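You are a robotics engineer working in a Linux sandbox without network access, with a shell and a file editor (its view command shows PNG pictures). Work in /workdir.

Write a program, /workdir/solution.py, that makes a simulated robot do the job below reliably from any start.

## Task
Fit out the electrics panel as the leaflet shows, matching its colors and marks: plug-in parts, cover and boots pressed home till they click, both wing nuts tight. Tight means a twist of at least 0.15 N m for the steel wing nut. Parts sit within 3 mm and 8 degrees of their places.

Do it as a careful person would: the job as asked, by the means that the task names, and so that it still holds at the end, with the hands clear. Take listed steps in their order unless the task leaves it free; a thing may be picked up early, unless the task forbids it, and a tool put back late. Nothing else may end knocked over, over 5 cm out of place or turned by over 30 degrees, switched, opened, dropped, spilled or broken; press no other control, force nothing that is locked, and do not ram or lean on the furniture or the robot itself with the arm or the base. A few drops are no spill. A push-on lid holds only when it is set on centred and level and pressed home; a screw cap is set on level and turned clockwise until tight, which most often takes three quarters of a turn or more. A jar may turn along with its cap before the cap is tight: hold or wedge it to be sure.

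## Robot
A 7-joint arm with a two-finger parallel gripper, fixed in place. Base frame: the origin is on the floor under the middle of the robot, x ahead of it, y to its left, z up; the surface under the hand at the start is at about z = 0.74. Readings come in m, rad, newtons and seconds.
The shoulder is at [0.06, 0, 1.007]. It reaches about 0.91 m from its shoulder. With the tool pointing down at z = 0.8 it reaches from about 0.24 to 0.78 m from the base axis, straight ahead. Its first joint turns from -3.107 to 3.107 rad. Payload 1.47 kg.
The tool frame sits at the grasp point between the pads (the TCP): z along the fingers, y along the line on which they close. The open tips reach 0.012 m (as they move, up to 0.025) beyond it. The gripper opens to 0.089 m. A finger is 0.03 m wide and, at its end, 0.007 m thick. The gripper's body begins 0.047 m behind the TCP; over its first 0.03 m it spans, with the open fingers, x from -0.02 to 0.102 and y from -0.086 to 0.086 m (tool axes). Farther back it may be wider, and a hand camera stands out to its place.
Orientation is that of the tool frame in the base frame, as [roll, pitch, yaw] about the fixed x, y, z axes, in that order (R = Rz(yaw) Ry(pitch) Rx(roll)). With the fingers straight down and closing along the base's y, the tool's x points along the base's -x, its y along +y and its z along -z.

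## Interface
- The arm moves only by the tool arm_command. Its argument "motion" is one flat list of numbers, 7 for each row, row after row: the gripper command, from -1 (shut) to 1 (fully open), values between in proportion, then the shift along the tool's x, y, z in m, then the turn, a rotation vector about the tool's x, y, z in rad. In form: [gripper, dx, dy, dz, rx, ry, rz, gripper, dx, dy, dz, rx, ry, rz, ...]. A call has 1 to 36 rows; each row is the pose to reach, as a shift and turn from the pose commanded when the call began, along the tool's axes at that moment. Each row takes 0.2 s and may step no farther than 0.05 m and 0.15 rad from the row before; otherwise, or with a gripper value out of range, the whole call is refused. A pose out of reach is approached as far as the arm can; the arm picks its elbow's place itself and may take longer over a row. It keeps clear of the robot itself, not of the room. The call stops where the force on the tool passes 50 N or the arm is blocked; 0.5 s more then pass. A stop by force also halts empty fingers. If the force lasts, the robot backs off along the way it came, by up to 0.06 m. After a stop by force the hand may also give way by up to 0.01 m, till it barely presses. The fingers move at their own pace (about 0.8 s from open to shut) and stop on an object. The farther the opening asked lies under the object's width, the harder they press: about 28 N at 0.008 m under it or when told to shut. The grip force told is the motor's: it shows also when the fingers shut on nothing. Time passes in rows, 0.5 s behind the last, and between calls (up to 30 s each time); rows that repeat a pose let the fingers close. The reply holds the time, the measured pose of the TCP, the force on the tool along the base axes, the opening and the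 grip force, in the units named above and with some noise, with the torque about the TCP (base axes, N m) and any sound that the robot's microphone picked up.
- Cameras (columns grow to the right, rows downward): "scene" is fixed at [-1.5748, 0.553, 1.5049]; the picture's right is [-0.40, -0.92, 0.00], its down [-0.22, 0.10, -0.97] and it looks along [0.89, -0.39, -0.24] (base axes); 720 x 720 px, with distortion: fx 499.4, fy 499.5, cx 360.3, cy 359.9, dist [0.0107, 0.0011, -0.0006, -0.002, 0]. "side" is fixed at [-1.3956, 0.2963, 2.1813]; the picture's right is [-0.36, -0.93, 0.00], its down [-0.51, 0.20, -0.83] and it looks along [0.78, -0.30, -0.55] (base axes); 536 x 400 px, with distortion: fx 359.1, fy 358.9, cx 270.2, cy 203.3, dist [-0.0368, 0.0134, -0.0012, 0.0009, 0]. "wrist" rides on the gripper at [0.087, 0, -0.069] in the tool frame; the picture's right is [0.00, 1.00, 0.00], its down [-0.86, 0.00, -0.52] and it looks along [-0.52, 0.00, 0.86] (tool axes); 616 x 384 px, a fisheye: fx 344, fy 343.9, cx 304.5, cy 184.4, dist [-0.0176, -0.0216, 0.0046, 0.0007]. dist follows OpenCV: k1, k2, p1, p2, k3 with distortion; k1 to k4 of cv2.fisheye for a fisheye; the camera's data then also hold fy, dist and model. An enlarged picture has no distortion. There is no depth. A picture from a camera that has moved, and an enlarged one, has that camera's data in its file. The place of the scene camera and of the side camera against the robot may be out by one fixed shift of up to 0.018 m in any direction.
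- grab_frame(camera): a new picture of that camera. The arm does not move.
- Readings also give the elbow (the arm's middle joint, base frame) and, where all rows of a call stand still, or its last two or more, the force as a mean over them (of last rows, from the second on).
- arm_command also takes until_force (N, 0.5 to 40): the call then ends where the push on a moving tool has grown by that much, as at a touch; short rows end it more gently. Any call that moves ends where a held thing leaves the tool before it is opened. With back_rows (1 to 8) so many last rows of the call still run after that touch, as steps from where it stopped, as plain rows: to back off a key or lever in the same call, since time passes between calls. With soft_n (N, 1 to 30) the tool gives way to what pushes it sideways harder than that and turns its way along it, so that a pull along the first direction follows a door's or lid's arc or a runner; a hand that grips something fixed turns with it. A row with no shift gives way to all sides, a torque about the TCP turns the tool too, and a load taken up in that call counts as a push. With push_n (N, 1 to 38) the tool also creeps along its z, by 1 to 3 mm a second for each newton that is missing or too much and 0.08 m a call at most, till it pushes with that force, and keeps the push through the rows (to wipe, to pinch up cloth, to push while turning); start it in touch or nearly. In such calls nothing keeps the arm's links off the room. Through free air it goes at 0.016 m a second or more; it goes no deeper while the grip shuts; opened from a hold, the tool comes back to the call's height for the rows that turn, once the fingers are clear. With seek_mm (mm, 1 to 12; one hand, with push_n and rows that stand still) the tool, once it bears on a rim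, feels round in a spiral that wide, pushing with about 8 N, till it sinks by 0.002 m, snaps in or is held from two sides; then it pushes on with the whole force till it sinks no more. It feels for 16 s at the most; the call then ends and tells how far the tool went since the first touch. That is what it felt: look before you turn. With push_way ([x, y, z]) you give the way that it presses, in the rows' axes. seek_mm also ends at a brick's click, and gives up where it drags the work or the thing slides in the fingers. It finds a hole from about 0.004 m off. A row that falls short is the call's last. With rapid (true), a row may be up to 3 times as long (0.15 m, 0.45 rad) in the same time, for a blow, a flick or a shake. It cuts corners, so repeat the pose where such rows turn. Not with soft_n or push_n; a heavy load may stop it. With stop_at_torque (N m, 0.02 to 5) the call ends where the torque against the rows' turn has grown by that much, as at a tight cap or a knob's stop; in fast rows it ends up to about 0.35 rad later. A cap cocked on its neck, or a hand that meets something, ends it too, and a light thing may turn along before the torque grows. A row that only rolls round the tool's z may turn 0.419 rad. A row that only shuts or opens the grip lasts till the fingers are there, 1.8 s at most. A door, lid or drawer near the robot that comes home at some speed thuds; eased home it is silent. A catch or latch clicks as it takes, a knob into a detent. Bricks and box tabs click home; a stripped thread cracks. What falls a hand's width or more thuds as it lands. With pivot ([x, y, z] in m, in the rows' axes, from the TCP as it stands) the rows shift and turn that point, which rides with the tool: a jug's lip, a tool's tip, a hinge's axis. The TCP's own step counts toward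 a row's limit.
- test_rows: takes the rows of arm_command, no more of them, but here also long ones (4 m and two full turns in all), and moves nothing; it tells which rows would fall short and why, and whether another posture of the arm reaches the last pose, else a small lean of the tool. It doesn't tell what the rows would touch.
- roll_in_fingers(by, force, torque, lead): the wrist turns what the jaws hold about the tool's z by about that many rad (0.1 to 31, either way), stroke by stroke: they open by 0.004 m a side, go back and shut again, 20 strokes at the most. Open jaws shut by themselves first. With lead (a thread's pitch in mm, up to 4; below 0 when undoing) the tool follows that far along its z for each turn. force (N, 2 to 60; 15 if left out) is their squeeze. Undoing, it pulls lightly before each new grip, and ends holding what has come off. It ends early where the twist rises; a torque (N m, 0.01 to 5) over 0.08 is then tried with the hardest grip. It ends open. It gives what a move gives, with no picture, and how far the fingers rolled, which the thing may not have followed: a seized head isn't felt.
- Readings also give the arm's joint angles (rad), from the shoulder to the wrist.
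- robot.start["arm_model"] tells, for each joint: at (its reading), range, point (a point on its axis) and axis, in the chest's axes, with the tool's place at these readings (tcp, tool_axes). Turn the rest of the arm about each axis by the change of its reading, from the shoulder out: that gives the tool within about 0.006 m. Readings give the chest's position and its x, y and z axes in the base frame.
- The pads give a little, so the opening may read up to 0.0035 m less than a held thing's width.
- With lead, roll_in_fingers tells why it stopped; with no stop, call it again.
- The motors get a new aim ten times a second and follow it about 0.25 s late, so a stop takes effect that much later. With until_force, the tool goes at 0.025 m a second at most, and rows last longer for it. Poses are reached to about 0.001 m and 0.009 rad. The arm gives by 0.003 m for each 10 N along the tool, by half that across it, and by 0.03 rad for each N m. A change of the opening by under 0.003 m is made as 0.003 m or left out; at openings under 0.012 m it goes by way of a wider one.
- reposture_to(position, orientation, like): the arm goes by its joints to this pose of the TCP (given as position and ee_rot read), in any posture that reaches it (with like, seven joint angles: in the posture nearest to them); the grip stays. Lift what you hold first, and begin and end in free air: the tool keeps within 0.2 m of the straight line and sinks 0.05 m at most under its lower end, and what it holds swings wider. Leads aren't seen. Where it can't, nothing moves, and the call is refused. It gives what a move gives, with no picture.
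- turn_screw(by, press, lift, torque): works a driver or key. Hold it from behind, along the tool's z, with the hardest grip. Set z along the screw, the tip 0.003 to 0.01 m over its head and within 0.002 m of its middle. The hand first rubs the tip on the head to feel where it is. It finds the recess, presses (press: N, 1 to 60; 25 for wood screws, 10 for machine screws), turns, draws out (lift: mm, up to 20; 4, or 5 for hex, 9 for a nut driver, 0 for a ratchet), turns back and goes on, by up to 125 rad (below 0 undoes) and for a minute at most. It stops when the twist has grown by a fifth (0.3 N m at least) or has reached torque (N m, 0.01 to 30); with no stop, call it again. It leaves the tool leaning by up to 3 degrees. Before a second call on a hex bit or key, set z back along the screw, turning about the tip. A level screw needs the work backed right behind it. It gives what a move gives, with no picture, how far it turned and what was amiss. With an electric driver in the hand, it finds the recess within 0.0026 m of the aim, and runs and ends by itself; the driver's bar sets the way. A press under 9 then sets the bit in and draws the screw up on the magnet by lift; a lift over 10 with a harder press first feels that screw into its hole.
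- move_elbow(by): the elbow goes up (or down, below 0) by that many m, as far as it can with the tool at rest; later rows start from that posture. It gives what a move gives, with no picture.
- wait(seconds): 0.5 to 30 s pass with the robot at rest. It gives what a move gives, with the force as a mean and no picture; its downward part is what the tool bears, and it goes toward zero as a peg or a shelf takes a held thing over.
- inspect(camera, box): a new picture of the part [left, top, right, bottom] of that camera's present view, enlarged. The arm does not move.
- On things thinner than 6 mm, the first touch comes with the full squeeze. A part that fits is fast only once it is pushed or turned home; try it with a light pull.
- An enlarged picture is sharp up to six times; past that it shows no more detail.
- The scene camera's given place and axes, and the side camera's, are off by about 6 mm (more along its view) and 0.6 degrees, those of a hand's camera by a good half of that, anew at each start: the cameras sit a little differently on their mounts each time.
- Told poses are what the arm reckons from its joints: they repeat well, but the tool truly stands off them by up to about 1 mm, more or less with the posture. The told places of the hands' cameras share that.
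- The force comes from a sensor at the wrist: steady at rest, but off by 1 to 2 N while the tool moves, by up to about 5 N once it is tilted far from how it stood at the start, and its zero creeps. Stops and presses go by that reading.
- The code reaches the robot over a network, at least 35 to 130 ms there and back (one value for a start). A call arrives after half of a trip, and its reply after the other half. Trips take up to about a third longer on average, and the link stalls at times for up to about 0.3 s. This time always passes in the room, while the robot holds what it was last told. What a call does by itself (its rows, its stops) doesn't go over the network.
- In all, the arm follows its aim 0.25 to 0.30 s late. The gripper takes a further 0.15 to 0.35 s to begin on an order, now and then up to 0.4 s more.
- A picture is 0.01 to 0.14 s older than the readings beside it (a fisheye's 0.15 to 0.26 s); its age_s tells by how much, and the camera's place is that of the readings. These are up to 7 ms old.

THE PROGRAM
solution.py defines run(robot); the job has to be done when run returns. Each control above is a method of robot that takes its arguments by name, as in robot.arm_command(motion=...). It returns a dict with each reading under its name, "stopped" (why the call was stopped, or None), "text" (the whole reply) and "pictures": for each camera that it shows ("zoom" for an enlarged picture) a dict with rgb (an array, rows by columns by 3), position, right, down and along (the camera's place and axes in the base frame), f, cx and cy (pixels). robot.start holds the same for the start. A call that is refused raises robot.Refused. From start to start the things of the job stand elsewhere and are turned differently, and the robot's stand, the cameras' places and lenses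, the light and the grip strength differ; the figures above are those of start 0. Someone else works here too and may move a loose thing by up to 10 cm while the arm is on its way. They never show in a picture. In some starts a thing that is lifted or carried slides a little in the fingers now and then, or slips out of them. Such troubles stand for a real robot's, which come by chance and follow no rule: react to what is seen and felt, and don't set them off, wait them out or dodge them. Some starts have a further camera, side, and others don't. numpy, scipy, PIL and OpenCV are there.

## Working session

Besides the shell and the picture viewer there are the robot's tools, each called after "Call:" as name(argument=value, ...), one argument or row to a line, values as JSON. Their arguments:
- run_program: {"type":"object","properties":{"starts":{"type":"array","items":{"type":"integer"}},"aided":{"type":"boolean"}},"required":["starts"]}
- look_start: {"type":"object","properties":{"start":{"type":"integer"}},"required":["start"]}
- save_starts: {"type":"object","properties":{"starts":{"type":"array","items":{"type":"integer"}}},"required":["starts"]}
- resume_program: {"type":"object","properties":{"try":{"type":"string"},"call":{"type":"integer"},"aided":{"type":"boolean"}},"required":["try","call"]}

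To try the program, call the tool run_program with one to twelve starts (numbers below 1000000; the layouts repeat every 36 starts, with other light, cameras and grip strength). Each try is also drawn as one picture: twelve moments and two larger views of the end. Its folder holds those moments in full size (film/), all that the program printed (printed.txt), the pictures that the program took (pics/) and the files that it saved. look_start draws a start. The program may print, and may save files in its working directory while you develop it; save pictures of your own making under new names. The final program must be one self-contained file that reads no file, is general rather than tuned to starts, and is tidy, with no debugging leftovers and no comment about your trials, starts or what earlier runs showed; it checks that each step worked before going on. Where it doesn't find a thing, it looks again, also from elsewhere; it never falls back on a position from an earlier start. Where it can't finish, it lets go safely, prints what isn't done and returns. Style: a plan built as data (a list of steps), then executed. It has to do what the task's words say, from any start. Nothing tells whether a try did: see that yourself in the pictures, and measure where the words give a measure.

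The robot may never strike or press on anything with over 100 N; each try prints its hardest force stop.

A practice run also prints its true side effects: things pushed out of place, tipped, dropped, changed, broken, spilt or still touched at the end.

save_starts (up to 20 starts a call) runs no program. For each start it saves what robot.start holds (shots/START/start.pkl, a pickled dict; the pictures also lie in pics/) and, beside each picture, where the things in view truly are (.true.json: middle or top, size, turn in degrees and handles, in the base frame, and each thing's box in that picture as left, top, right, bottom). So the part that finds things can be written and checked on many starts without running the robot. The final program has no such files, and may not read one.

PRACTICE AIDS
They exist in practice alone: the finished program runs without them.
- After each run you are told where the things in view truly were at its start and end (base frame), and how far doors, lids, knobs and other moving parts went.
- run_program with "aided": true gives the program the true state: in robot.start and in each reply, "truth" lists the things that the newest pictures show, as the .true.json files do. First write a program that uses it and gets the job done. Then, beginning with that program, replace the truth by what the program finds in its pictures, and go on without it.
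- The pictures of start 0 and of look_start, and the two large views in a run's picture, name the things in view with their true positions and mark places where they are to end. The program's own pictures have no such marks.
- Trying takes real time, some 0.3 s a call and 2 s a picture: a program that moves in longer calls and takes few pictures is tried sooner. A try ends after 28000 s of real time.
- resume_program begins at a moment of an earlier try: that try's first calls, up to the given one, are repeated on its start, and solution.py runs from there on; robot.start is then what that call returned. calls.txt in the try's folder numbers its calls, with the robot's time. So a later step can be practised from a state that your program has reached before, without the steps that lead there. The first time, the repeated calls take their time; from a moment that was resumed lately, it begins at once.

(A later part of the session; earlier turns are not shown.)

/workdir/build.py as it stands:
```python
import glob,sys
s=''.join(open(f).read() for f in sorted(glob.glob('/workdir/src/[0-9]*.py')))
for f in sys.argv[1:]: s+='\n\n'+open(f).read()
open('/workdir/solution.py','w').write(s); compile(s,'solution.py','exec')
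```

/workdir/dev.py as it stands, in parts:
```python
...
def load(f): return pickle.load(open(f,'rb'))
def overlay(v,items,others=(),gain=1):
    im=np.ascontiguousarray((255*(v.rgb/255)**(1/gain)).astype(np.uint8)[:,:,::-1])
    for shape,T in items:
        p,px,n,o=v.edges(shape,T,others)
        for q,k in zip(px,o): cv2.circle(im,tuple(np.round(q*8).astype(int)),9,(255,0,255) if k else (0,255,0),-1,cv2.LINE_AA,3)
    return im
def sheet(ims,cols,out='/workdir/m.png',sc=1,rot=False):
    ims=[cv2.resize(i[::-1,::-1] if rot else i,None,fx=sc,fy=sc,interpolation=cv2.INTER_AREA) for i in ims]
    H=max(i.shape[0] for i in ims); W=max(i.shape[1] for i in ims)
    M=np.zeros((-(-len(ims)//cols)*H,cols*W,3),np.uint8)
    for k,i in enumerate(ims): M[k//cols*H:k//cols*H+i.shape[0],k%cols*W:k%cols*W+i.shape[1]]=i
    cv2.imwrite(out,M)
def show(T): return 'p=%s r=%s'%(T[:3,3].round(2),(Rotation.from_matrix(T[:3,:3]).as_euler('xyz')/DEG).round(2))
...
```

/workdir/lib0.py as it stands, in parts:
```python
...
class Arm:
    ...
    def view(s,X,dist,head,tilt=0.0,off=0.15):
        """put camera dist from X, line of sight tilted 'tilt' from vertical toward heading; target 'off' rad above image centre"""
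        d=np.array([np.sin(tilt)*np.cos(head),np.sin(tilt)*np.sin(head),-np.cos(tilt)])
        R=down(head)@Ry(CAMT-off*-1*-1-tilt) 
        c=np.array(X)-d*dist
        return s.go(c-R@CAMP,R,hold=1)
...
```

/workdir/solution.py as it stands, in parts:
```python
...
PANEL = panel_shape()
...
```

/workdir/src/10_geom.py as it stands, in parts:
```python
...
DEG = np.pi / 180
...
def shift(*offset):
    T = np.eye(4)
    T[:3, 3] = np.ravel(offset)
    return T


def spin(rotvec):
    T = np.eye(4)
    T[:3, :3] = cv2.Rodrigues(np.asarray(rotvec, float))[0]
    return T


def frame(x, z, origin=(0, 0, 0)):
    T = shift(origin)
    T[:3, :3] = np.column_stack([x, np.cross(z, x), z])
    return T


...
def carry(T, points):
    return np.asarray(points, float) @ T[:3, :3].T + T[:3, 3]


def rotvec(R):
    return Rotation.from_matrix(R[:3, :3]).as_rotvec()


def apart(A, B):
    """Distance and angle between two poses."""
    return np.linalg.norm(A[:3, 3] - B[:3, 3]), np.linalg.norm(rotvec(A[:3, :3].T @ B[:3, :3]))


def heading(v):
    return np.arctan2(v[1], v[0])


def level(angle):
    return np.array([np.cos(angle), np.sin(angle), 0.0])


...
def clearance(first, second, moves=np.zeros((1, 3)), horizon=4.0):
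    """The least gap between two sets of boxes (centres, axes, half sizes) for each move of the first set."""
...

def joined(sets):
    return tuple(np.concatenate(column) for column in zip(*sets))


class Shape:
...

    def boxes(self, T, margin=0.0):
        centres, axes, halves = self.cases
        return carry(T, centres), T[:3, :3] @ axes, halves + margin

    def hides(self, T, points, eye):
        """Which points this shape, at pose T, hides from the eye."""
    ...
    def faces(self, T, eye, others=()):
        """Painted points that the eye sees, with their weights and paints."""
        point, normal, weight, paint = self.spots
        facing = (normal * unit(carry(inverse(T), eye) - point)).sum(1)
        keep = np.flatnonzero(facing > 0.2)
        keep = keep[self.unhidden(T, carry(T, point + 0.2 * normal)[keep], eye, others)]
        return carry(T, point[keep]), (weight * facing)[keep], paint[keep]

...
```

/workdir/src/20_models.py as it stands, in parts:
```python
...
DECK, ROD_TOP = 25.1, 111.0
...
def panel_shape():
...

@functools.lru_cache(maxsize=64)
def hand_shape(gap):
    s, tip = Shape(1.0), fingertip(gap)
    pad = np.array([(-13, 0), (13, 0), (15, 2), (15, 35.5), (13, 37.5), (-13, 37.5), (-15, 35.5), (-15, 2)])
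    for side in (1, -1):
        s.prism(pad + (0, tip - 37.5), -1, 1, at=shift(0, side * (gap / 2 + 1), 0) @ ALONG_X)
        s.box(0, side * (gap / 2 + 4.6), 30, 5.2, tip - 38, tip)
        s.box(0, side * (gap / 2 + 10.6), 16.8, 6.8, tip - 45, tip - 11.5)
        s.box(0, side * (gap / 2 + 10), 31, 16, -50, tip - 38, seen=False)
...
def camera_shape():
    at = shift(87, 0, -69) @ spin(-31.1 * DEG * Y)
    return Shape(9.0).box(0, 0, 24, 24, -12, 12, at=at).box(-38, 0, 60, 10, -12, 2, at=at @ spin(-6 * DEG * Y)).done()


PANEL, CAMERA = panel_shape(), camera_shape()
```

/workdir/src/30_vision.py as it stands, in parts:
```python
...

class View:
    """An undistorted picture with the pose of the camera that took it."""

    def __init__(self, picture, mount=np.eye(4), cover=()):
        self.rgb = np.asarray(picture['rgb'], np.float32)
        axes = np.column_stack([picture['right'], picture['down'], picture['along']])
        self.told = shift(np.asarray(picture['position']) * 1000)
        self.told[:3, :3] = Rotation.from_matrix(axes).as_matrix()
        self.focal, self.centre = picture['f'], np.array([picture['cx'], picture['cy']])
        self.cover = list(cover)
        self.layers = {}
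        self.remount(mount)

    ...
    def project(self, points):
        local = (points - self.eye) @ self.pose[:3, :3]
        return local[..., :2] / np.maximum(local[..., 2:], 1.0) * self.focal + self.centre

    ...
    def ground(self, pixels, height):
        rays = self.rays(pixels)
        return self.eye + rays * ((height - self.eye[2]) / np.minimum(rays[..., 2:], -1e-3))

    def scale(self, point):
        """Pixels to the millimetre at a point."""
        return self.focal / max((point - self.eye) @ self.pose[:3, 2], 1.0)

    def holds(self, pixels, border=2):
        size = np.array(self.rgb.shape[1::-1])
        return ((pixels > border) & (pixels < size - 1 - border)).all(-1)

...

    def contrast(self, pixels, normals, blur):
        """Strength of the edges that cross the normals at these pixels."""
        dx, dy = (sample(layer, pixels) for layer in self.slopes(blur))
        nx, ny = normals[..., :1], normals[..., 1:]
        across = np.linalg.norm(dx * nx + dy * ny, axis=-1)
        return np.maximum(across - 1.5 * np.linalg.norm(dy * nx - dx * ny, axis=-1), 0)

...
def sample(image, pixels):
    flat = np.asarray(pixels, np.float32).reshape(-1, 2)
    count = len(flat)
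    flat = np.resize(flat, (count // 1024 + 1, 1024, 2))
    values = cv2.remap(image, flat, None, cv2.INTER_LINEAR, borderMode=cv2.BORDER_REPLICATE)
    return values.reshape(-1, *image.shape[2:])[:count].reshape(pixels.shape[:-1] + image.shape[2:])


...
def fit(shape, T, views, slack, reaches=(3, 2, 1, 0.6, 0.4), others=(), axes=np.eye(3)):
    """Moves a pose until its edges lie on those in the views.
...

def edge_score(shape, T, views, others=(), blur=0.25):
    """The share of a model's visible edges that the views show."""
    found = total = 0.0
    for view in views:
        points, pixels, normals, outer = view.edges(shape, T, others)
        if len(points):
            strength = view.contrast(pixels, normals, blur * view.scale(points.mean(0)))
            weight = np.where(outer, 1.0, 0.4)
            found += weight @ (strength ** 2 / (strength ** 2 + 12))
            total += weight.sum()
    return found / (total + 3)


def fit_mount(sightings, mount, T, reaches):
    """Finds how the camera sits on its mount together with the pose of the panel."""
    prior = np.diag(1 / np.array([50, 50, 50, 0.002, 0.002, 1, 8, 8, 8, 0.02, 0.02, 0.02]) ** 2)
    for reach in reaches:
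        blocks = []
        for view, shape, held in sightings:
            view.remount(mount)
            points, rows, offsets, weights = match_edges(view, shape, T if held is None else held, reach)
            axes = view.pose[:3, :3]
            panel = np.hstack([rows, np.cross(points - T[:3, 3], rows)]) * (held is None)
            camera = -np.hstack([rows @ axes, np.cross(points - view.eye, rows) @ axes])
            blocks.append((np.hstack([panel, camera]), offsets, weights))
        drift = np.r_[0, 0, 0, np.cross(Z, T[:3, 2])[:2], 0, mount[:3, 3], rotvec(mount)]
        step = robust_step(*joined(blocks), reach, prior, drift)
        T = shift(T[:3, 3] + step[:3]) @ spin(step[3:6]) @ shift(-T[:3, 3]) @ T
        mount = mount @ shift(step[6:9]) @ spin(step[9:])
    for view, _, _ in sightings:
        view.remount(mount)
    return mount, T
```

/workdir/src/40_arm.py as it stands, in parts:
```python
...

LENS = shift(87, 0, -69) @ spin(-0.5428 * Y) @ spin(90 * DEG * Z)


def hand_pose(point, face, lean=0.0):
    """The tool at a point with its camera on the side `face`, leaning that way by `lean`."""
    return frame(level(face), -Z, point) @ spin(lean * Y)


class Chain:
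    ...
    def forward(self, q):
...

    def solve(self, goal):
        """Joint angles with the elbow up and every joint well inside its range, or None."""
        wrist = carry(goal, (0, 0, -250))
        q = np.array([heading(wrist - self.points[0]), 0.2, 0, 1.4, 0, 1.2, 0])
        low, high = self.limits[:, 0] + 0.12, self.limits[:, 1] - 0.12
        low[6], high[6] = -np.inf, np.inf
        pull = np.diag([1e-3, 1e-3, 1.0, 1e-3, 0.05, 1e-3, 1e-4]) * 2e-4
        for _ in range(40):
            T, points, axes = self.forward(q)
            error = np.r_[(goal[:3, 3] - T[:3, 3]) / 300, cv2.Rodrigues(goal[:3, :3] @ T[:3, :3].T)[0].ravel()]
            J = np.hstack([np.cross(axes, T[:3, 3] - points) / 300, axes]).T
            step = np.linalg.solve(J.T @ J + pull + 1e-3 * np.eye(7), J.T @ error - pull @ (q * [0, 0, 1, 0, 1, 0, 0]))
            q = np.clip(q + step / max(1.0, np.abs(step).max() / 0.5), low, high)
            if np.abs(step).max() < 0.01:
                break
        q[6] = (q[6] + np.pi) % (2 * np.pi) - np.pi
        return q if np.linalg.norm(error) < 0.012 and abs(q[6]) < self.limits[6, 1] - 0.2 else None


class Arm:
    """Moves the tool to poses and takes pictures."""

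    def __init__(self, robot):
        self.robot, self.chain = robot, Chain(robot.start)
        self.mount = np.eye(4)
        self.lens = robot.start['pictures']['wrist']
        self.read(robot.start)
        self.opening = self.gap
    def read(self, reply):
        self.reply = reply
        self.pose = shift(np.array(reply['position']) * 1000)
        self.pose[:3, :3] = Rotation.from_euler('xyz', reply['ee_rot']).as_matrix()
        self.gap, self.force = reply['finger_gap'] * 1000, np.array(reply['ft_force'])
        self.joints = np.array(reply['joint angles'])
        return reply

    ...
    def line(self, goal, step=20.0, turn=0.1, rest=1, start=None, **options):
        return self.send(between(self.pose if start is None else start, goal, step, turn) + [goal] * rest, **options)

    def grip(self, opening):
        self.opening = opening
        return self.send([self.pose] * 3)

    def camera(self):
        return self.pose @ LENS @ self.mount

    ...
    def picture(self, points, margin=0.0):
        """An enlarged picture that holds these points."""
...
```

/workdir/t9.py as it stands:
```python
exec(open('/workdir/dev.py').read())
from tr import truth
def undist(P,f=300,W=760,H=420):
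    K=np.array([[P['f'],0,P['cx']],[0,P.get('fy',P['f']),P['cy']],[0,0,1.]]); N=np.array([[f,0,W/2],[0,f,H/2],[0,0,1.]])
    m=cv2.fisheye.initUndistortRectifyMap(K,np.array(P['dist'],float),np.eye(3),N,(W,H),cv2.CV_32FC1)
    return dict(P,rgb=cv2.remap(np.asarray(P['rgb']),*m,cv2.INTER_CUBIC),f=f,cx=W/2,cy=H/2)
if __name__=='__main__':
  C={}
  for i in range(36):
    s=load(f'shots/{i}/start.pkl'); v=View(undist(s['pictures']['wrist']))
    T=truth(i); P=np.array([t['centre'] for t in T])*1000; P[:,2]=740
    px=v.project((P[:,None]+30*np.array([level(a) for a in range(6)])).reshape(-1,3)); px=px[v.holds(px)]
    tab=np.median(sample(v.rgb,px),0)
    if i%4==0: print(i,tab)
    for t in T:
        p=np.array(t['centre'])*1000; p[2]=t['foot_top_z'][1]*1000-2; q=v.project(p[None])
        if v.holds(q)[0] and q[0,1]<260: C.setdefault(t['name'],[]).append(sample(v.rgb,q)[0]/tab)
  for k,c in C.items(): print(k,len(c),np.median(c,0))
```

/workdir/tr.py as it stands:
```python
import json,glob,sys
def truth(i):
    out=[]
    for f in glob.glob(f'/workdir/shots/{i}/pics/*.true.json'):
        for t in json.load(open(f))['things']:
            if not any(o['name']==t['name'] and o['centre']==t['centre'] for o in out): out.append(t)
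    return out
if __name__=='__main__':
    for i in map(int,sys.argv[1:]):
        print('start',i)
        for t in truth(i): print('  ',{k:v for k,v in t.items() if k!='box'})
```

```bash
cd /workdir && python3 - <<'E'
s=open('src/30_vision.py').read()
a=s.index('def edge_score'); b=s.index('def fit_mount')
s=s[:a]+s[b:]
s=s.replace('''    def __init__(self, picture, mount=np.eye(4), cover=()):
        self.rgb = np.asarray(picture['rgb'], np.float32)
''','''    def __init__(self, picture, mount=np.eye(4), cover=(), tint=None):
        self.rgb = np.asarray(picture['rgb'], np.float32)
        self.tint = tint if tint is not None else table_tint(self.rgb)
''')
s=s.replace('''    def contrast(''','''    def likeness(self, paint):
        """How near each pixel comes to a paint, from 0 to 1."""
        if 'tone' not in self.layers:
            self.layers['tone'] = tone(cv2.GaussianBlur(self.rgb, (0, 0), 1.0) / self.tint)
        if paint not in self.layers:
            colour, hue, light = PAINTS[paint]
            off = (self.layers['tone'] - tone(np.array(colour))) / (hue, hue, light)
            self.layers[paint] = (1 / (1 + (off ** 2).sum(-1) / 4) ** 2).astype(np.float32)
        return self.layers[paint]

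    def contrast(''')
s=s.replace('''class View:''','''# Colours as shares of the table's, with the spread of their hue and of their lightness.
PAINTS = {
    'slate': ((0.42, 0.48, 0.62), 0.04, 0.4), 'black': ((0.26, 0.28, 0.32), 0.06, 0.55),
    'white': ((1.12, 1.2, 1.35), 0.022, 0.25), 'metal': ((0.9, 0.95, 1.1), 0.025, 0.55),
    'clear': ((0.78, 0.85, 0.94), 0.016, 0.25), 'blue': ((0.28, 0.55, 1.2), 0.1, 0.6),
    'red': ((1.05, 0.28, 0.28), 0.1, 0.5), 'rust': ((1.0, 0.42, 0.27), 0.06, 0.4),
    'orange': ((1.25, 0.68, 0.27), 0.07, 0.5), 'yellow': ((1.17, 1.05, 0.3), 0.07, 0.4),
    'beige': ((1.08, 0.9, 0.62), 0.035, 0.35), 'wood': ((1.0, 0.72, 0.45), 0.045, 0.4),
    'green': ((0.25, 0.9, 0.42), 0.1, 0.5),
}


def tone(rgb):
    total = rgb.sum(-1, keepdims=True) + 0.06
    return np.concatenate([(rgb[..., ::2] + 0.02) / total, np.log(total)], -1)


def table_tint(rgb):
    """The colour of the table, taken as the commonest of the warm, light ones in a picture."""
    pixels = rgb[::4, ::4].reshape(-1, 3)
    warmth = pixels[:, 1] - pixels[:, 2] + 0.2 * pixels.sum(1)
    return np.median(pixels[warmth >= np.percentile(warmth, 70)], axis=0)


class View:''')
open('src/30_vision.py','w').write(s)
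E
cat > src/35_search.py <<'E'


def agreement(kind, T, view, blur, others=(), offsets=np.zeros((1, 2)), most=400):
    """How well a view shows a thing's edges and its paints at each pixel offset, and how much of it is in view."""
    points, pixels, normals, outer = (a[::1 + len(a) // most] for a in view.edges(kind.shape, T, others))
    spots, weights, paints = kind.shape.faces(T, view.eye, [*view.cover, *others])
    spots = view.project(spots)
    weights = weights * view.holds(spots)
    if len(points) < 5 or not weights.any():
        return np.zeros((2, len(offsets))), 0.0
    strength = view.contrast(pixels + offsets[:, None], normals, blur * view.scale(points.mean(0))) ** 2
    edges = np.average(strength / (strength + kind.edge ** 2), axis=1, weights=np.where(outer, 1.0, 0.4))
    colours = sum(sample(view.likeness(paint), spots[paints == paint] + offsets[:, None]) @ weights[paints == paint]
                  for paint in set(paints))
    return np.array([edges, colours / weights.sum()]), weights.sum()


def rating(kind, T, views, others=()):
    """How well the views agree with a thing at this pose, from 0 to 1."""
    shares, weights = zip(*(agreement(kind, T, view, 0.3, others) for view in views))
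    if not sum(weights):
        return 0.0
    edges, colours = np.average(shares, axis=0, weights=weights)[:, 0]
    return edges * np.sqrt(colours)


def sweep(kind, view, point, reach, others=(), rests=None):
    """Rough poses in which a thing may lie near a point, the likeliest first."""
    grain = kind.shape.radius / 11
    steps = np.arange(-(reach // grain), reach // grain + 1) * grain
    moves = np.array([(x, y, 0) for x in steps for y in steps])
    middle = point + kind.rests[0][2, 3] * Z
    offsets = view.project(middle + moves) - view.project(middle)
    found = []
    for rest in rests or kind.rests:
        turns = kind.turns if abs(rest[2, 2]) > 0.99 else 1
        for yaw in np.arange(0, 360 / turns, 12 if turns < 12 else 360):
            T = shift(point) @ spin(yaw * DEG * Z) @ rest
            edges, colours = agreement(kind, T, view, 0.7 * grain, others, offsets, most=70)[0]
            merit = edges * np.sqrt(colours)
            found.append((merit.max(), shift(moves[merit.argmax()]) @ T))
    return [T for _, T in sorted(found, key=lambda item: -item[0])]


def settle(kind, T, views, others=(), loose=1.0):
    """Fits a rough pose of a lying thing to the views."""
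    grain = kind.shape.radius / 11
    reaches = np.geomspace(2 * grain, max(0.5, 1.2 / max(view.scale(T[:3, 3]) for view in views)), 5)
    return fit(kind.shape, T, views, (10, 10, 0.3 * loose, loose, loose, 15), reaches, others)


def blobs(kind, view, height, count):
    """Places where a view has most of a kind's chief paint, with how much."""
    size = kind.shape.radius * view.scale(view.ground(view.centre * 0 + 308, height))
    shrink = min(1.0, 12 / size)
    paint = cv2.resize(view.likeness(kind.paint), None, fx=shrink, fy=shrink, interpolation=cv2.INTER_AREA)
    merit = cv2.GaussianBlur(paint, (0, 0), 0.35 * size * shrink) - 0.7 * cv2.GaussianBlur(paint, (0, 0), size * shrink)
    rows, columns = np.nonzero((merit == ndimage.maximum_filter(merit, int(1.5 * size * shrink))) & (merit > 0.04))
    best = np.argsort(-merit[rows, columns])[:count]
    pixels = (np.column_stack([columns, rows])[best] + 0.5) / shrink - 0.5
    return list(zip(merit[rows, columns][best], view.ground(pixels, height)))
E
cat > t10.py <<'E'
exec(open('/workdir/t9.py').read().split("if __name__")[0])
ims=[]
K=KINDS['panel']
for i in range(36):
    s=load(f'shots/{i}/start.pkl'); a=Arm(type('R',(),dict(start=s))); v=View(undist(s['pictures']['wrist']),cover=[(hand_shape(88),a.pose)])
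    t=time.time(); C=[]
    for m,p in blobs(KINDS['ignition unit'],v,765,3):
        p[2]=740
        for T in sweep(K,v,p,110)[:2]:
            T=settle(K,T,[v]); C.append((rating(K,T,[v]),T))
    if not C: print(i,'none'); continue
    r,T=max(C,key=lambda c:c[0]); print(i,'%.2f %.1fs'%(r,time.time()-t),show(T),'r %d h %d'%(np.hypot(*T[:2,3]),heading(T[:2,3])/DEG))
    ims.append(overlay(v,[(PANEL,T)]))
sheet(ims,6,sc=0.35)
E
python3 t10.py
```

```text
0 0.64 1.8s p=[389.4  413.07 739.67] r=[-0.    0.57 44.68] r 567 h 46
1 0.66 1.6s p=[470.07 -35.41 739.03] r=[-0.38  0.45 -0.17] r 471 h -4
2 0.63 1.7s p=[395.24 342.37 740.06] r=[ 0.53 -1.12 45.54] r 522 h 40
3 0.67 1.8s p=[492.73 381.17 740.06] r=[ 0.09  0.81 44.97] r 622 h 37
4 0.64 1.7s p=[389.1  412.05 739.71] r=[ 0.36  0.62 44.69] r 566 h 46
5 0.63 1.8s p=[496.8  309.13 740.6 ] r=[-1.05 -0.97 44.96] r 585 h 31
6 0.67 1.7s p=[468.11 -32.52 740.22] r=[0.06 0.11 0.27] r 469 h -3
7 0.69 1.7s p=[390.88 342.43 740.23] r=[-0.41 -0.66 45.04] r 519 h 41
8 0.65 1.7s p=[397.42 413.58 740.62] r=[-1.05 -1.26 44.71] r 573 h 46
9 0.63 1.6s p=[416.07  20.   740.71] r=[0.15 0.3  0.41] r 416 h 2
10 0.67 1.7s p=[428.62 374.94 739.6 ] r=[-0.53  1.52 44.45] r 569 h 41
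11 0.54 1.8s p=[525.2  342.87 739.67] r=[ 0.66  0.94 44.74] r 627 h 33
12 0.61 1.7s p=[348.47 447.69 740.03] r=[ 0.02  0.52 44.65] r 567 h 52
13 0.62 1.7s p=[422.12 307.95 740.14] r=[-0.64 -0.23 45.36] r 522 h 36
14 0.67 1.7s p=[281.92 449.5  740.43] r=[-0.3   0.07 45.16] r 530 h 57
15 0.71 1.8s p=[421.06 301.26 739.4 ] r=[-0.4   1.17 44.65] r 517 h 35
16 0.66 1.6s p=[352.63 381.24 739.76] r=[ 0.47  0.27 45.2 ] r 519 h 47
17 0.61 1.8s p=[426.17 376.76 739.83] r=[-0.28  2.22 44.89] r 568 h 41
18 0.60 1.8s p=[454.82 277.33 740.46] r=[-0.42 -1.09 44.85] r 532 h 31
19 0.62 1.7s p=[422.63 308.99 739.82] r=[ 0.78  1.91 45.34] r 523 h 36
20 0.67 1.8s p=[426.52 376.12 739.03] r=[ 0.06  0.58 45.25] r 568 h 41
21 0.66 1.8s p=[429.74 447.07 739.08] r=[-0.32  0.99 44.74] r 620 h 46
22 0.60 1.8s p=[472.41 168.35 738.92] r=[0.24 0.89 0.02] r 501 h 19
23 0.67 1.9s p=[517.86  15.77 740.56] r=[-1.39 -0.31 -0.04] r 518 h 1
24 0.63 1.8s p=[389.5  416.64 739.72] r=[ 0.24  0.54 45.06] r 570 h 46
25 0.57 1.8s p=[570.18  68.71 739.39] r=[0.22 0.66 0.5 ] r 574 h 6
26 0.68 1.8s p=[496.99 311.08 740.19] r=[ 0.6   0.19 45.15] r 586 h 32
27 0.62 1.8s p=[426.19 380.47 740.81] r=[-0.99 -1.   44.93] r 571 h 41
28 0.73 1.8s p=[498.84 309.1  739.61] r=[-0.18  0.54 44.77] r 586 h 31
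29 0.67 1.7s p=[465.48  63.88 740.43] r=[0.3  0.13 0.28] r 469 h 7
30 0.60 1.7s p=[460.   276.03 739.98] r=[-0.28  0.05 45.31] r 536 h 30
31 0.67 1.7s p=[469.2  -33.71 739.95] r=[-0.21  0.7   0.22] r 470 h -4
32 0.71 1.8s p=[463.76 271.69 739.08] r=[ 0.09  0.88 45.17] r 537 h 30
33 0.71 1.8s p=[389.71 347.41 740.06] r=[-0.31 -0.11 45.02] r 522 h 41
34 0.66 1.9s p=[389.15 341.63 740.65] r=[ 0.31 -0.42 44.83] r 517 h 41
35 0.66 1.8s p=[462.77 -87.2  739.77] r=[-0.33  0.52 -0.1 ] r 470 h -10
```

```bash
cd /workdir && python3 - <<'E'
s=open('src/40_arm.py').read()
s=s.replace('"""The tool at a point with its camera on the side `face`, leaning that way by `lean`."""','"""The tool at a point with its camera on the side `face` and its fingers pointing that way by `lean`."""')
a=s.index('    def solve(self, goal):'); b=s.index('class Arm:')
s=s[:a]+'''    def solve(self, goal, near=None):
        """Joint angles with the elbow up (or near given ones) and every joint well inside its range, or None."""
        wrist = carry(goal, (0, 0, -250)) - self.points[0]
        if np.linalg.norm(wrist) > 790:
            return None
        q = np.array([heading(wrist), 0.2, 0, 1.4, 0, 1.2, 0]) if near is None else near
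        low, high = self.limits[:, 0] + 0.12, self.limits[:, 1] - 0.12
        low[6], high[6] = -np.inf, np.inf
        pull = np.diag([0, 0, 2e-4, 0, 1e-5, 0, 0]) * (near is None)
        for _ in range(40):
            T, points, axes = self.forward(q)
            error = np.r_[(goal[:3, 3] - T[:3, 3]) / 300, cv2.Rodrigues(goal[:3, :3] @ T[:3, :3].T)[0].ravel()]
            J = np.hstack([np.cross(axes, T[:3, 3] - points) / 300, axes]).T
            step = np.linalg.solve(J.T @ J + pull + 1e-3 * np.eye(7), J.T @ error - pull @ q)
            before, q = q, np.clip(q + step / max(1.0, np.abs(step).max() / 0.5), low, high)
            if np.abs(q - before).max() < 0.01:
                break
        q[6] = (q[6] + np.pi) % (2 * np.pi) - np.pi
        return q if np.linalg.norm(error) < 0.012 and abs(q[6]) < self.limits[6, 1] - 0.2 else None

    def swing(self, first, last, depth=2):
        """Postures that lead from one to another without the tool sagging or swinging wide."""
        A, B, M = (self.forward(q)[0] for q in (first, last, (first + last) / 2))
        off = M[:3, 3] - (A[:3, 3] + B[:3, 3]) / 2
        if depth and (not -25 < off[2] < 50 or np.linalg.norm(off) > 120):
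            middle = self.solve(shift(-off[2] * Z) @ M, (first + last) / 2)
            if middle is not None:
                return self.swing(first, middle, depth - 1) + self.swing(middle, last, depth - 1)
        return [last]


class Trouble(Exception):
    """A step didn't go as planned."""


'''+s[b:]
a=s.index('    def camera(self):')
s=s[:a]+'''    def route(self, goal, obstacles, load):
        """The lowest free way to a pose: where to rise to, and the postures from there."""
        hand = joined([hand_boxes(round(self.gap)), *load])
        for height in TABLE + np.array([0, 60, 90, 130, 180, 240, 320, 400]):
            start, end = (shift(max(height - T[2, 3], 0) * Z) @ T for T in (self.pose, goal))
            first, last = self.chain.solve(start, self.joints), self.chain.solve(end)
            if first is None or last is None:
                continue
            stops = self.chain.swing(first, last)
            way = [q for a, b in zip([first] + stops, stops) for q in np.linspace(a, b, 2 + int(abs(b - a).max() / 0.07))]
            if all(clearance(moved(hand, self.chain.forward(q)[0]), obstacles, horizon=13)[0] > 12 for q in way):
                return start, stops
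        raise Trouble('there is no free way')

    def travel(self, goal, obstacles, load=()):
        distance, angle = apart(self.pose, goal)
        if distance > 8 or angle > 0.15:
            start, stops = self.route(goal, obstacles, load)
            if start[2, 3] > self.pose[2, 3] + 1:
                self.line(start, step=30, rest=0)
            for q in stops:
                T = goal if apart(self.chain.forward(q)[0], goal)[0] < 5 else self.chain.forward(q)[0]
                angles = Rotation.from_matrix(T[:3, :3]).as_euler('xyz')
                try:
                    self.read(self.robot.reposture_to(position=(T[:3, 3] / 1000).tolist(),
                                                      orientation=angles.tolist(), like=q.tolist()))
                except self.robot.Refused as refusal:
                    raise Trouble(f'the arm refused a move ({refusal})')
                self.confirm(T)
        if apart(self.pose, goal)[0] > 2:
            self.line(goal, step=30)
            self.confirm(goal)

    def confirm(self, goal):
        distance, angle = apart(self.pose, goal)
        if distance > 6 or angle > 0.06:
            raise Trouble(f'the arm fell short ({self.reply["stopped"]})')

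'''+s[a:]
s=s.replace('''def hand_pose(''','''TABLE = 740.0


def hand_pose(''').replace('''spin(90 * DEG * Z)


TABLE''','''spin(90 * DEG * Z)
TABLE''')
open('src/40_arm.py','w').write(s)
s=open('src/20_models.py').read()
s=s.replace('''PANEL, CAMERA = panel_shape(), camera_shape()''','''@functools.lru_cache(maxsize=64)
def hand_boxes(gap):
    """Boxes round the hand and its camera, with room to spare behind the fingers."""
    centres, axes, halves = joined([hand_shape(gap).cases, CAMERA.cases])
    return centres, axes, halves + 2.5 * (centres[:, 2:] < -45)


PANEL, CAMERA = panel_shape(), camera_shape()''')
open('src/20_models.py','w').write(s)
s=open('src/10_geom.py').read()
s=s.replace('''def joined(''','''def moved(boxes, T, margin=0.0):
    centres, axes, halves = boxes
    return carry(T, centres), T[:3, :3] @ axes, halves + margin


def joined(''')
s=s.replace('''    def boxes(self, T, margin=0.0):
        centres, axes, halves = self.cases
        return carry(T, centres), T[:3, :3] @ axes, halves + margin

''','')
open('src/10_geom.py','w').write(s)
E
cat > src/50_bench.py <<'E'


# ---------------------------------------------------------------- what is where

class Thing:
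    def __init__(self, name, pose=None):
        self.name, self.kind, self.pose = name, KINDS[name], pose
        self.shape, self.fixed = self.kind.shape, False

    def middle(self):
        return carry(self.pose, self.shape.middle)


class Bench:
    """The things on the table, and the looking that keeps track of them."""

    def __init__(self, arm):
        self.arm, self.tint = arm, None
        self.panel = Thing('panel')
        self.panel.fixed = True
        self.things = [self.panel]

    def known(self, *without):
        return [thing for thing in self.things if thing.pose is not None and thing not in without]

    def others(self, *without):
        return [(thing.shape, thing.pose) for thing in self.known(*without)]

    def table(self):
        return TABLE if self.panel.pose is None else self.panel.pose[2, 3]

    def obstacles(self, *without):
        top = (np.array([[0, 0, self.table() - 100]]), np.eye(3)[None], np.array([[2000, 2000, 100]]))
        return joined([top] + [moved(thing.shape.cases, thing.pose, 0.0 if thing.fixed else 1.5)
                               for thing in self.known(*without)])

    def view(self, points, margin):
        arm = self.arm
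        return View(arm.picture(points, margin), arm.mount, [(hand_shape(round(arm.gap)), arm.pose)], self.tint)

    def face(self, point, distance, side, tilt):
        """Brings the camera to look at a point from one side, or from as near to that as the arm can."""
        obstacles = self.obstacles()
        tries = [(turn, tip) for turn in (0, 25, -25, 50, -50, 90, -90, 150) for tip in (0, -15, 15, -30, 30, -45, -60, -80)]
        for turn, tip in sorted(tries, key=lambda t: abs(t[0]) * (0.3 + np.sin(tilt)) + abs(t[1]) * 1.5):
            towards, slant = side + turn * DEG, tilt + tip * DEG
            T = hand_pose((0, 0, 0), towards, 42 * DEG - slant)
            T[:3, 3] = point + distance * (level(towards) * np.sin(slant) + Z * np.cos(slant)) - carry(T, LENS[:3, 3])
            if abs(slant) > 56 * DEG or clearance(moved(hand_boxes(89), T), obstacles, horizon=16)[0] < 15:
                continue
            if self.arm.chain.solve(T) is not None:
                try:
                    return self.arm.travel(T, obstacles)
                except Trouble:
                    continue
        raise Trouble('the camera cannot get there')

    def find_panel(self):
        kind = self.panel.kind
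        for angle in (20, 60, -25, 105, -70):
            point = 520 * level(angle * DEG) + TABLE * Z
            self.face(point, 560, angle * DEG, 0)
            view = self.view(point, 300)
            rough = [T for _, spot in blobs(KINDS['ignition unit'], view, TABLE + DECK, 3)
                     for T in sweep(kind, view, spot - DECK * Z, 110)[:2]]
            rated = [(rating(kind, T, [view]), T) for T in (settle(kind, T, [view]) for T in rough)]
            if rated and max(merit for merit, _ in rated) > 0.45:
                T = max(rated, key=lambda item: item[0])[1]
                self.panel.pose = frame(level(heading(T[:3, 0])), Z, T[:3, 3])
                return
        raise Trouble('the panel is nowhere to be seen')

    def calibrate(self):
        """Measures the panel's place and the camera's seat from four sides."""
        arm, sightings = self.arm, []
        centre, ahead = carry(self.panel.pose, (0, 0, 15)), heading(self.panel.pose[:3, 0])
        for side, tilt, gap in ((-115, 38, 88), (0, 0, 0), (0, 35, 0), (115, 38, 30)):
            arm.opening = gap or arm.opening
            self.face(centre, 340, ahead + side * DEG, tilt * DEG)
            sightings.append((self.view(centre, 150), PANEL, None))
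            if gap:
                arm.grip(gap)
                fingers = self.view(carry(arm.pose, (0, 0, 5)), gap / 2 + 22)
                fingers.cover = []
                sightings.append((fingers, hand_shape(round(arm.gap, 1)), arm.pose))
        self.sightings = sightings
        arm.mount, self.panel.pose = fit_mount(sightings, arm.mount, self.panel.pose, (5, 4, 3, 2, 1.5, 1, 0.7, 0.5))
        views = [view for view, shape, _ in sightings if shape is PANEL]
        if rating(self.panel.kind, self.panel.pose, views) < 0.45:
            raise Trouble('the panel could not be measured')
E
cat > x2.py <<'E'
import pickle,time
np.set_printoptions(precision=2,suppress=True,linewidth=160)
def run(robot):
    a=Arm(robot); b=Bench(a); log=[]; truth=[]
    pic=a.picture
    def picture(points,margin=0.0):
        P=pic(points,margin); log.append(dict(P,tool=a.pose,gap=a.gap,q=a.joints)); return P
    a.picture=picture
    ins=robot.inspect
    class R:
        Refused=robot.Refused; start=robot.start
        def __getattr__(s,n):
            def f(**k):
                o=getattr(robot,n)(**k)
                if n=='inspect': truth.extend(o.get('truth') or [])
                return o
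            return f
    a.robot=R()
    t=time.time()
    try:
        b.find_panel(); b.calibrate()
        print('mount',a.mount[:3,3],rotvec(a.mount)/DEG,'t',a.reply['t'],round(time.time()-t))
        for k,y in enumerate((440,220,0,-220,-440)):
            for x in (-120,130)[::1 if k%2 else -1]:
                p=carry(b.panel.pose,(x,y,0)); b.face(p,450,heading(p),0); b.view(p,160)
        p=carry(b.panel.pose,(300,0,100)); b.face(p,480,heading(p),-30*DEG); b.view(p,300)
    finally:
        pickle.dump(dict(log=log,truth=truth,mount=a.mount,panel=b.panel.pose),open('survey.pkl','wb'))
        print('t',a.reply['t'],round(time.time()-t))
        a.line(a.pose@spin(0.9*Y))
E
python3 build.py x2.py
```

```text
(no output)
```

Call:
run_program(
  starts=[1,11],
  aided=true,
)

```text
start 1: the program ran to its end; ended at 53 s after 41 calls; force stops 0; side effects: none; picture: runs/012_start1/film.png
truly, at the start (base frame, m): battery pad middle [0.507, 0.358, 0.758], turned -92.0 degrees; small battery middle [0.563, 0.208, 0.786], turned -113.0 degrees; hold-down bar middle [0.504, 0.292, 0.758], turned -92.0 degrees; steel wing nut middle [0.309, 0.287, 0.746], turned 128.0 degrees; red terminal boot middle [0.396, 0.163, 0.747], turned 134.0 degrees; steel wing nut middle [0.299, 0.011, 0.746], turned 117.0 degrees; black terminal boot middle [0.33, 0.398, 0.747], turned -21.0 degrees; beige fuse middle [0.634, -0.175, 0.743], turned 16.0 degrees; red fuse middle [0.481, -0.365, 0.743], turned 152.0 degrees; blue fuse middle [0.423, -0.449, 0.743], turned -61.0 degrees; yellow fuse middle [0.29, -0.052, 0.743], turned 4.0 degrees; white fuse middle [0.374, -0.133, 0.749], turned -142.0 degrees; green fuse middle [0.504, -0.165, 0.749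], turned -115.0 degrees; relay middle [0.398, -0.276, 0.754], turned 54.0 degrees; relay middle [0.573, -0.24, 0.754], turned -140.0 degrees; relay middle [0.371, -0.514, 0.754], turned 125.0 degrees
truly, at the end (base frame, m): battery pad middle [0.507, 0.358, 0.758], turned -92.0 degrees; small battery middle [0.563, 0.208, 0.786], turned -113.0 degrees; hold-down bar middle [0.504, 0.292, 0.758], turned -92.0 degrees; steel wing nut middle [0.309, 0.287, 0.746], turned 128.0 degrees; red terminal boot middle [0.396, 0.163, 0.747], turned 134.0 degrees; steel wing nut middle [0.299, 0.011, 0.746], turned 117.0 degrees; black terminal boot middle [0.33, 0.398, 0.747], turned -21.0 degrees; beige fuse middle [0.634, -0.175, 0.743], turned 16.0 degrees; relay middle [0.398, -0.276, 0.754], turned 54.0 degrees; relay middle [0.573, -0.24, 0.754], turned -140.0 degrees; relay middle [0.371, -0.514, 0.754], turned 125.0 degrees; flasher middle [0.38, -0.37, 0.755], turned -50.0 degrees; ignition unit middle [0.404, -0.201, 0.753], turned 11.0 degrees; fuse cover middle [0.657, -0.327, 0.752], turned 65.0 degrees; leaflet middle [0.784, 0.068, 0.873], turned -85.0 degrees; unit rest middle [0.495, -0.27, 0.746], turned -90.0 degrees
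mount [ 0.96  1.75 -0.43] [ 0.06  0.17 -0.09] t 20.7 17
t 50.5 39

start 11: the program ran to its end; ended at 52 s after 39 calls; force stops 0; side effects: none; picture: runs/012_start11/film.png
truly, at the start (base frame, m): battery pad middle [0.247, 0.679, 0.758], turned -34.0 degrees; small battery middle [0.42, 0.601, 0.786], turned 135.0 degrees; hold-down bar middle [0.302, 0.643, 0.758], turned -34.0 degrees; steel wing nut middle [0.208, 0.418, 0.746], turned -95.0 degrees; red terminal boot middle [0.411, 0.173, 0.747], turned 152.0 degrees; steel wing nut middle [0.38, 0.335, 0.746], turned 153.0 degrees; black terminal boot middle [0.173, 0.544, 0.747], turned -72.0 degrees; beige fuse middle [0.455, 0.199, 0.743], turned -152.0 degrees; green fuse middle [0.414, 0.229, 0.743], turned 61.0 degrees; relay middle [0.773, 0.133, 0.754], turned 63.0 degrees; relay middle [0.854, 0.273, 0.754], turned -150.0 degrees; relay middle [0.536, 0.165, 0.754], turned 66.0 degrees; flasher middle [0.611, 0.146, 0.755], turned -108.0 degrees; ignition unit middle [0.721, 0.059, 0.754], turned 26.0 degrees; fuse cover middle [0.746, 0.375, 0.752], turned -46.0 degrees; pad rest middle [0.267, 0.666, 0.747], turned -34.0 degrees
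truly, at the end (base frame, m): battery pad middle [0.247, 0.679, 0.758], turned -34.0 degrees; small battery middle [0.42, 0.601, 0.786], turned 135.0 degrees; hold-down bar middle [0.302, 0.643, 0.758], turned -34.0 degrees; steel wing nut middle [0.208, 0.418, 0.746], turned -95.0 degrees; red terminal boot middle [0.411, 0.173, 0.747], turned 152.0 degrees; steel wing nut middle [0.38, 0.335, 0.746], turned 153.0 degrees; black terminal boot middle [0.173, 0.544, 0.747], turned -72.0 degrees; beige fuse middle [0.455, 0.199, 0.743], turned -152.0 degrees; green fuse middle [0.414, 0.229, 0.743], turned 61.0 degrees; relay middle [0.773, 0.133, 0.754], turned 63.0 degrees; relay middle [0.854, 0.273, 0.754], turned -150.0 degrees; relay middle [0.536, 0.165, 0.754], turned 66.0 degrees; flasher middle [0.611, 0.146, 0.755], turned -108.0 degrees; ignition unit middle [0.721, 0.059, 0.754], turned 26.0 degrees; fuse cover middle [0.746, 0.375, 0.752], turned -46.0 degrees; leaflet middle [0.801, 0.525, 0.873], turned -44.0 degrees
mount [-0.42  0.88 -3.4 ] [-0.06  0.01 -1.05] t 19.9 17
t 48.9 37
```

```bash
cd /workdir && cat > t11.py <<'E'
exec(open('/workdir/dev.py').read())
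D=load(sys.argv[1]+'/survey.pkl')
ims=[]
for k,P in enumerate(D['log']):
    v=View(P,D['mount'])
    ims.append(overlay(v,[(PANEL,D['panel'])] if k not in(2,6) else [(hand_shape(round(P['gap'],1)),P['tool'])]))
    
sheet(ims,6,sc=0.42,rot=True)
print(show(D['panel'])); print([t for t in D['truth'] if t['name'] in('leaflet','pad rest','unit rest') or 'rack' in t['name']][-4:], set(t['name'] for t in D['truth']))
E
python3 t11.py runs/012_start11
```

```text
p=[533.68 343.34 740.59] r=[-0.1  -0.2  45.66]
[{'name': 'pad rest', 'centre': [0.267, 0.666, 0.747], 'size': [0.1, 0.17, 0.015], 'yaw': -34.0, 'tilt': 0, 'foot_top_z': [0.74, 0.755]}, {'name': 'pad rest', 'centre': [0.267, 0.666, 0.747], 'size': [0.1, 0.17, 0.015], 'yaw': -34.0, 'tilt': 0, 'foot_top_z': [0.74, 0.755]}, {'name': 'unit rest', 'centre': [0.718, 0.194, 0.746], 'size': [0.076, 0.04, 0.013], 'yaw': -45.0, 'tilt': 0, 'foot_top_z': [0.74, 0.753]}, {'name': 'leaflet', 'centre': [0.801, 0.525, 0.873], 'size': [0.42, 0.193, 0.265], 'yaw': -44.0, 'tilt': 0, 'foot_top_z': [0.74, 1.005]}] {'steel wing nut', 'fuse cover', 'beige fuse', 'relay', 'white fuse', 'battery pad', 'hold-down bar', 'blue fuse', 'yellow fuse', 'pad rest', 'flasher', 'unit rest', 'leaflet', 'red terminal boot', 'black terminal boot', 'green fuse', 'fuse strip', 'red fuse', 'ignition unit', 'small battery'}
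```

View /workdir/m.png

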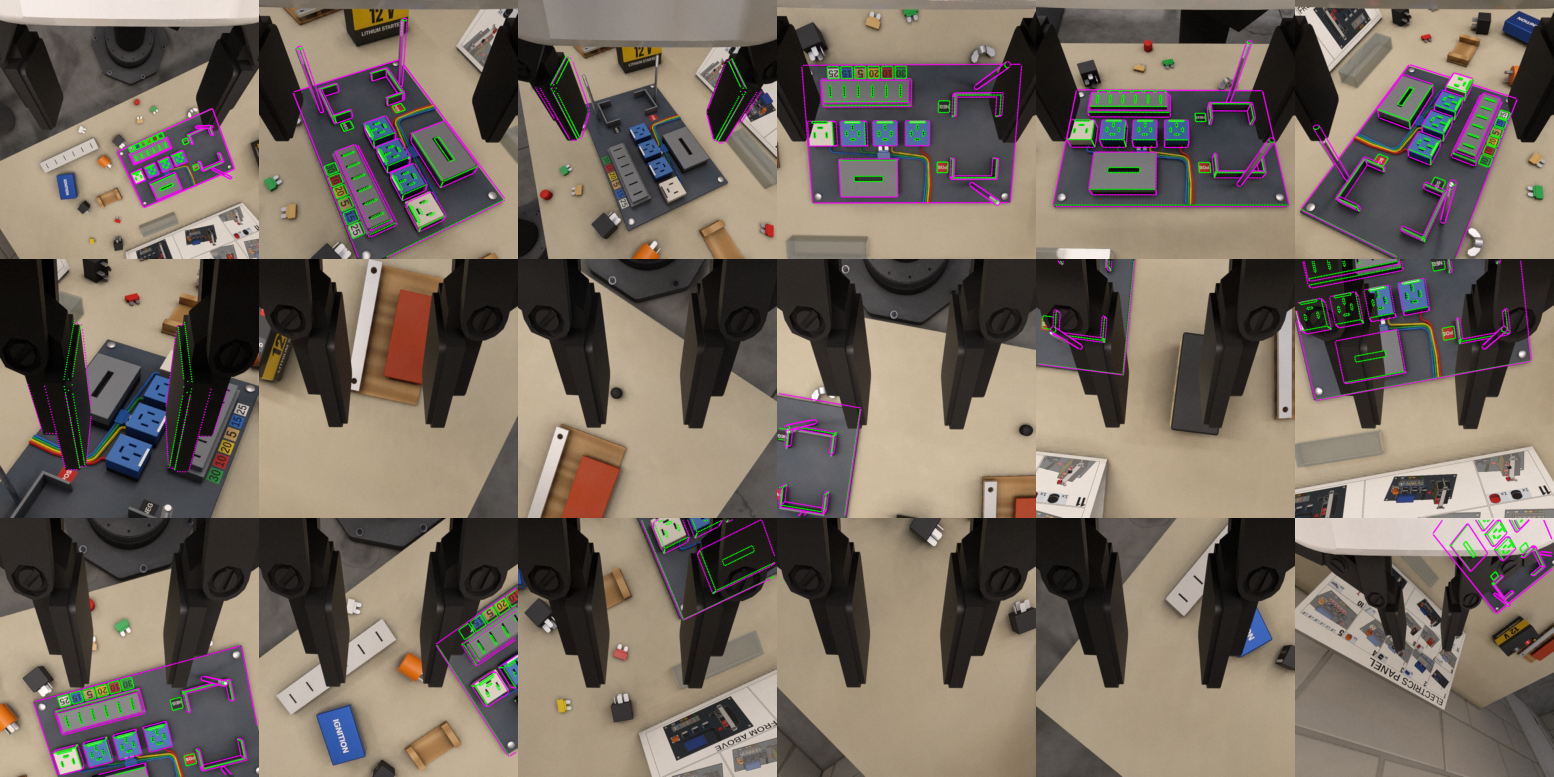

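```bash
cd /workdir && python3 - <<'E'
s=open('src/50_bench.py').read()
s=s.replace('42 * DEG - slant','20 * DEG - slant')
a=s.index("        for side, tilt, gap in"); b=s.index("        arm.mount, self.panel.pose = fit_mount")
s=s[:a]+'''        for side, tilt in ((115, 38), (0, 0), (0, 35), (-115, 38)):
            self.face(centre, 380, ahead + side * DEG, tilt * DEG)
            sightings.append((self.view(centre, 140), PANEL, None))
        self.face(carry(self.panel.pose, (60, -330, 0)), 300, ahead, 0)
        for gap in (24, 70):
            arm.grip(gap)
            fingers = self.view(carry(arm.pose, (0, 0, 5)), gap / 2 + 18)
            fingers.cover = []
            sightings.append((fingers, hand_shape(round(arm.gap, 1)), arm.pose))
'''+s[b:]
open('src/50_bench.py','w').write(s)
s=open('x2.py').read()
s=s.replace('''enumerate((440,220,0,-220,-440))''','enumerate((-440,-220,0,220,440))').replace('b.face(p,450,heading(p),0); b.view(p,160)','b.face(p,520,heading(p),0); b.view(p,165)')
s=s.replace("b.face(p,480,heading(p),-30*DEG); b.view(p,300)","b.face(p,560,heading(p),-25*DEG); b.view(p,260)").replace("        a.line(a.pose@spin(0.9*Y))\n","")
open('x2.py','w').write(s)
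E
python3 build.py x2.py
```

```text
(no output)
```

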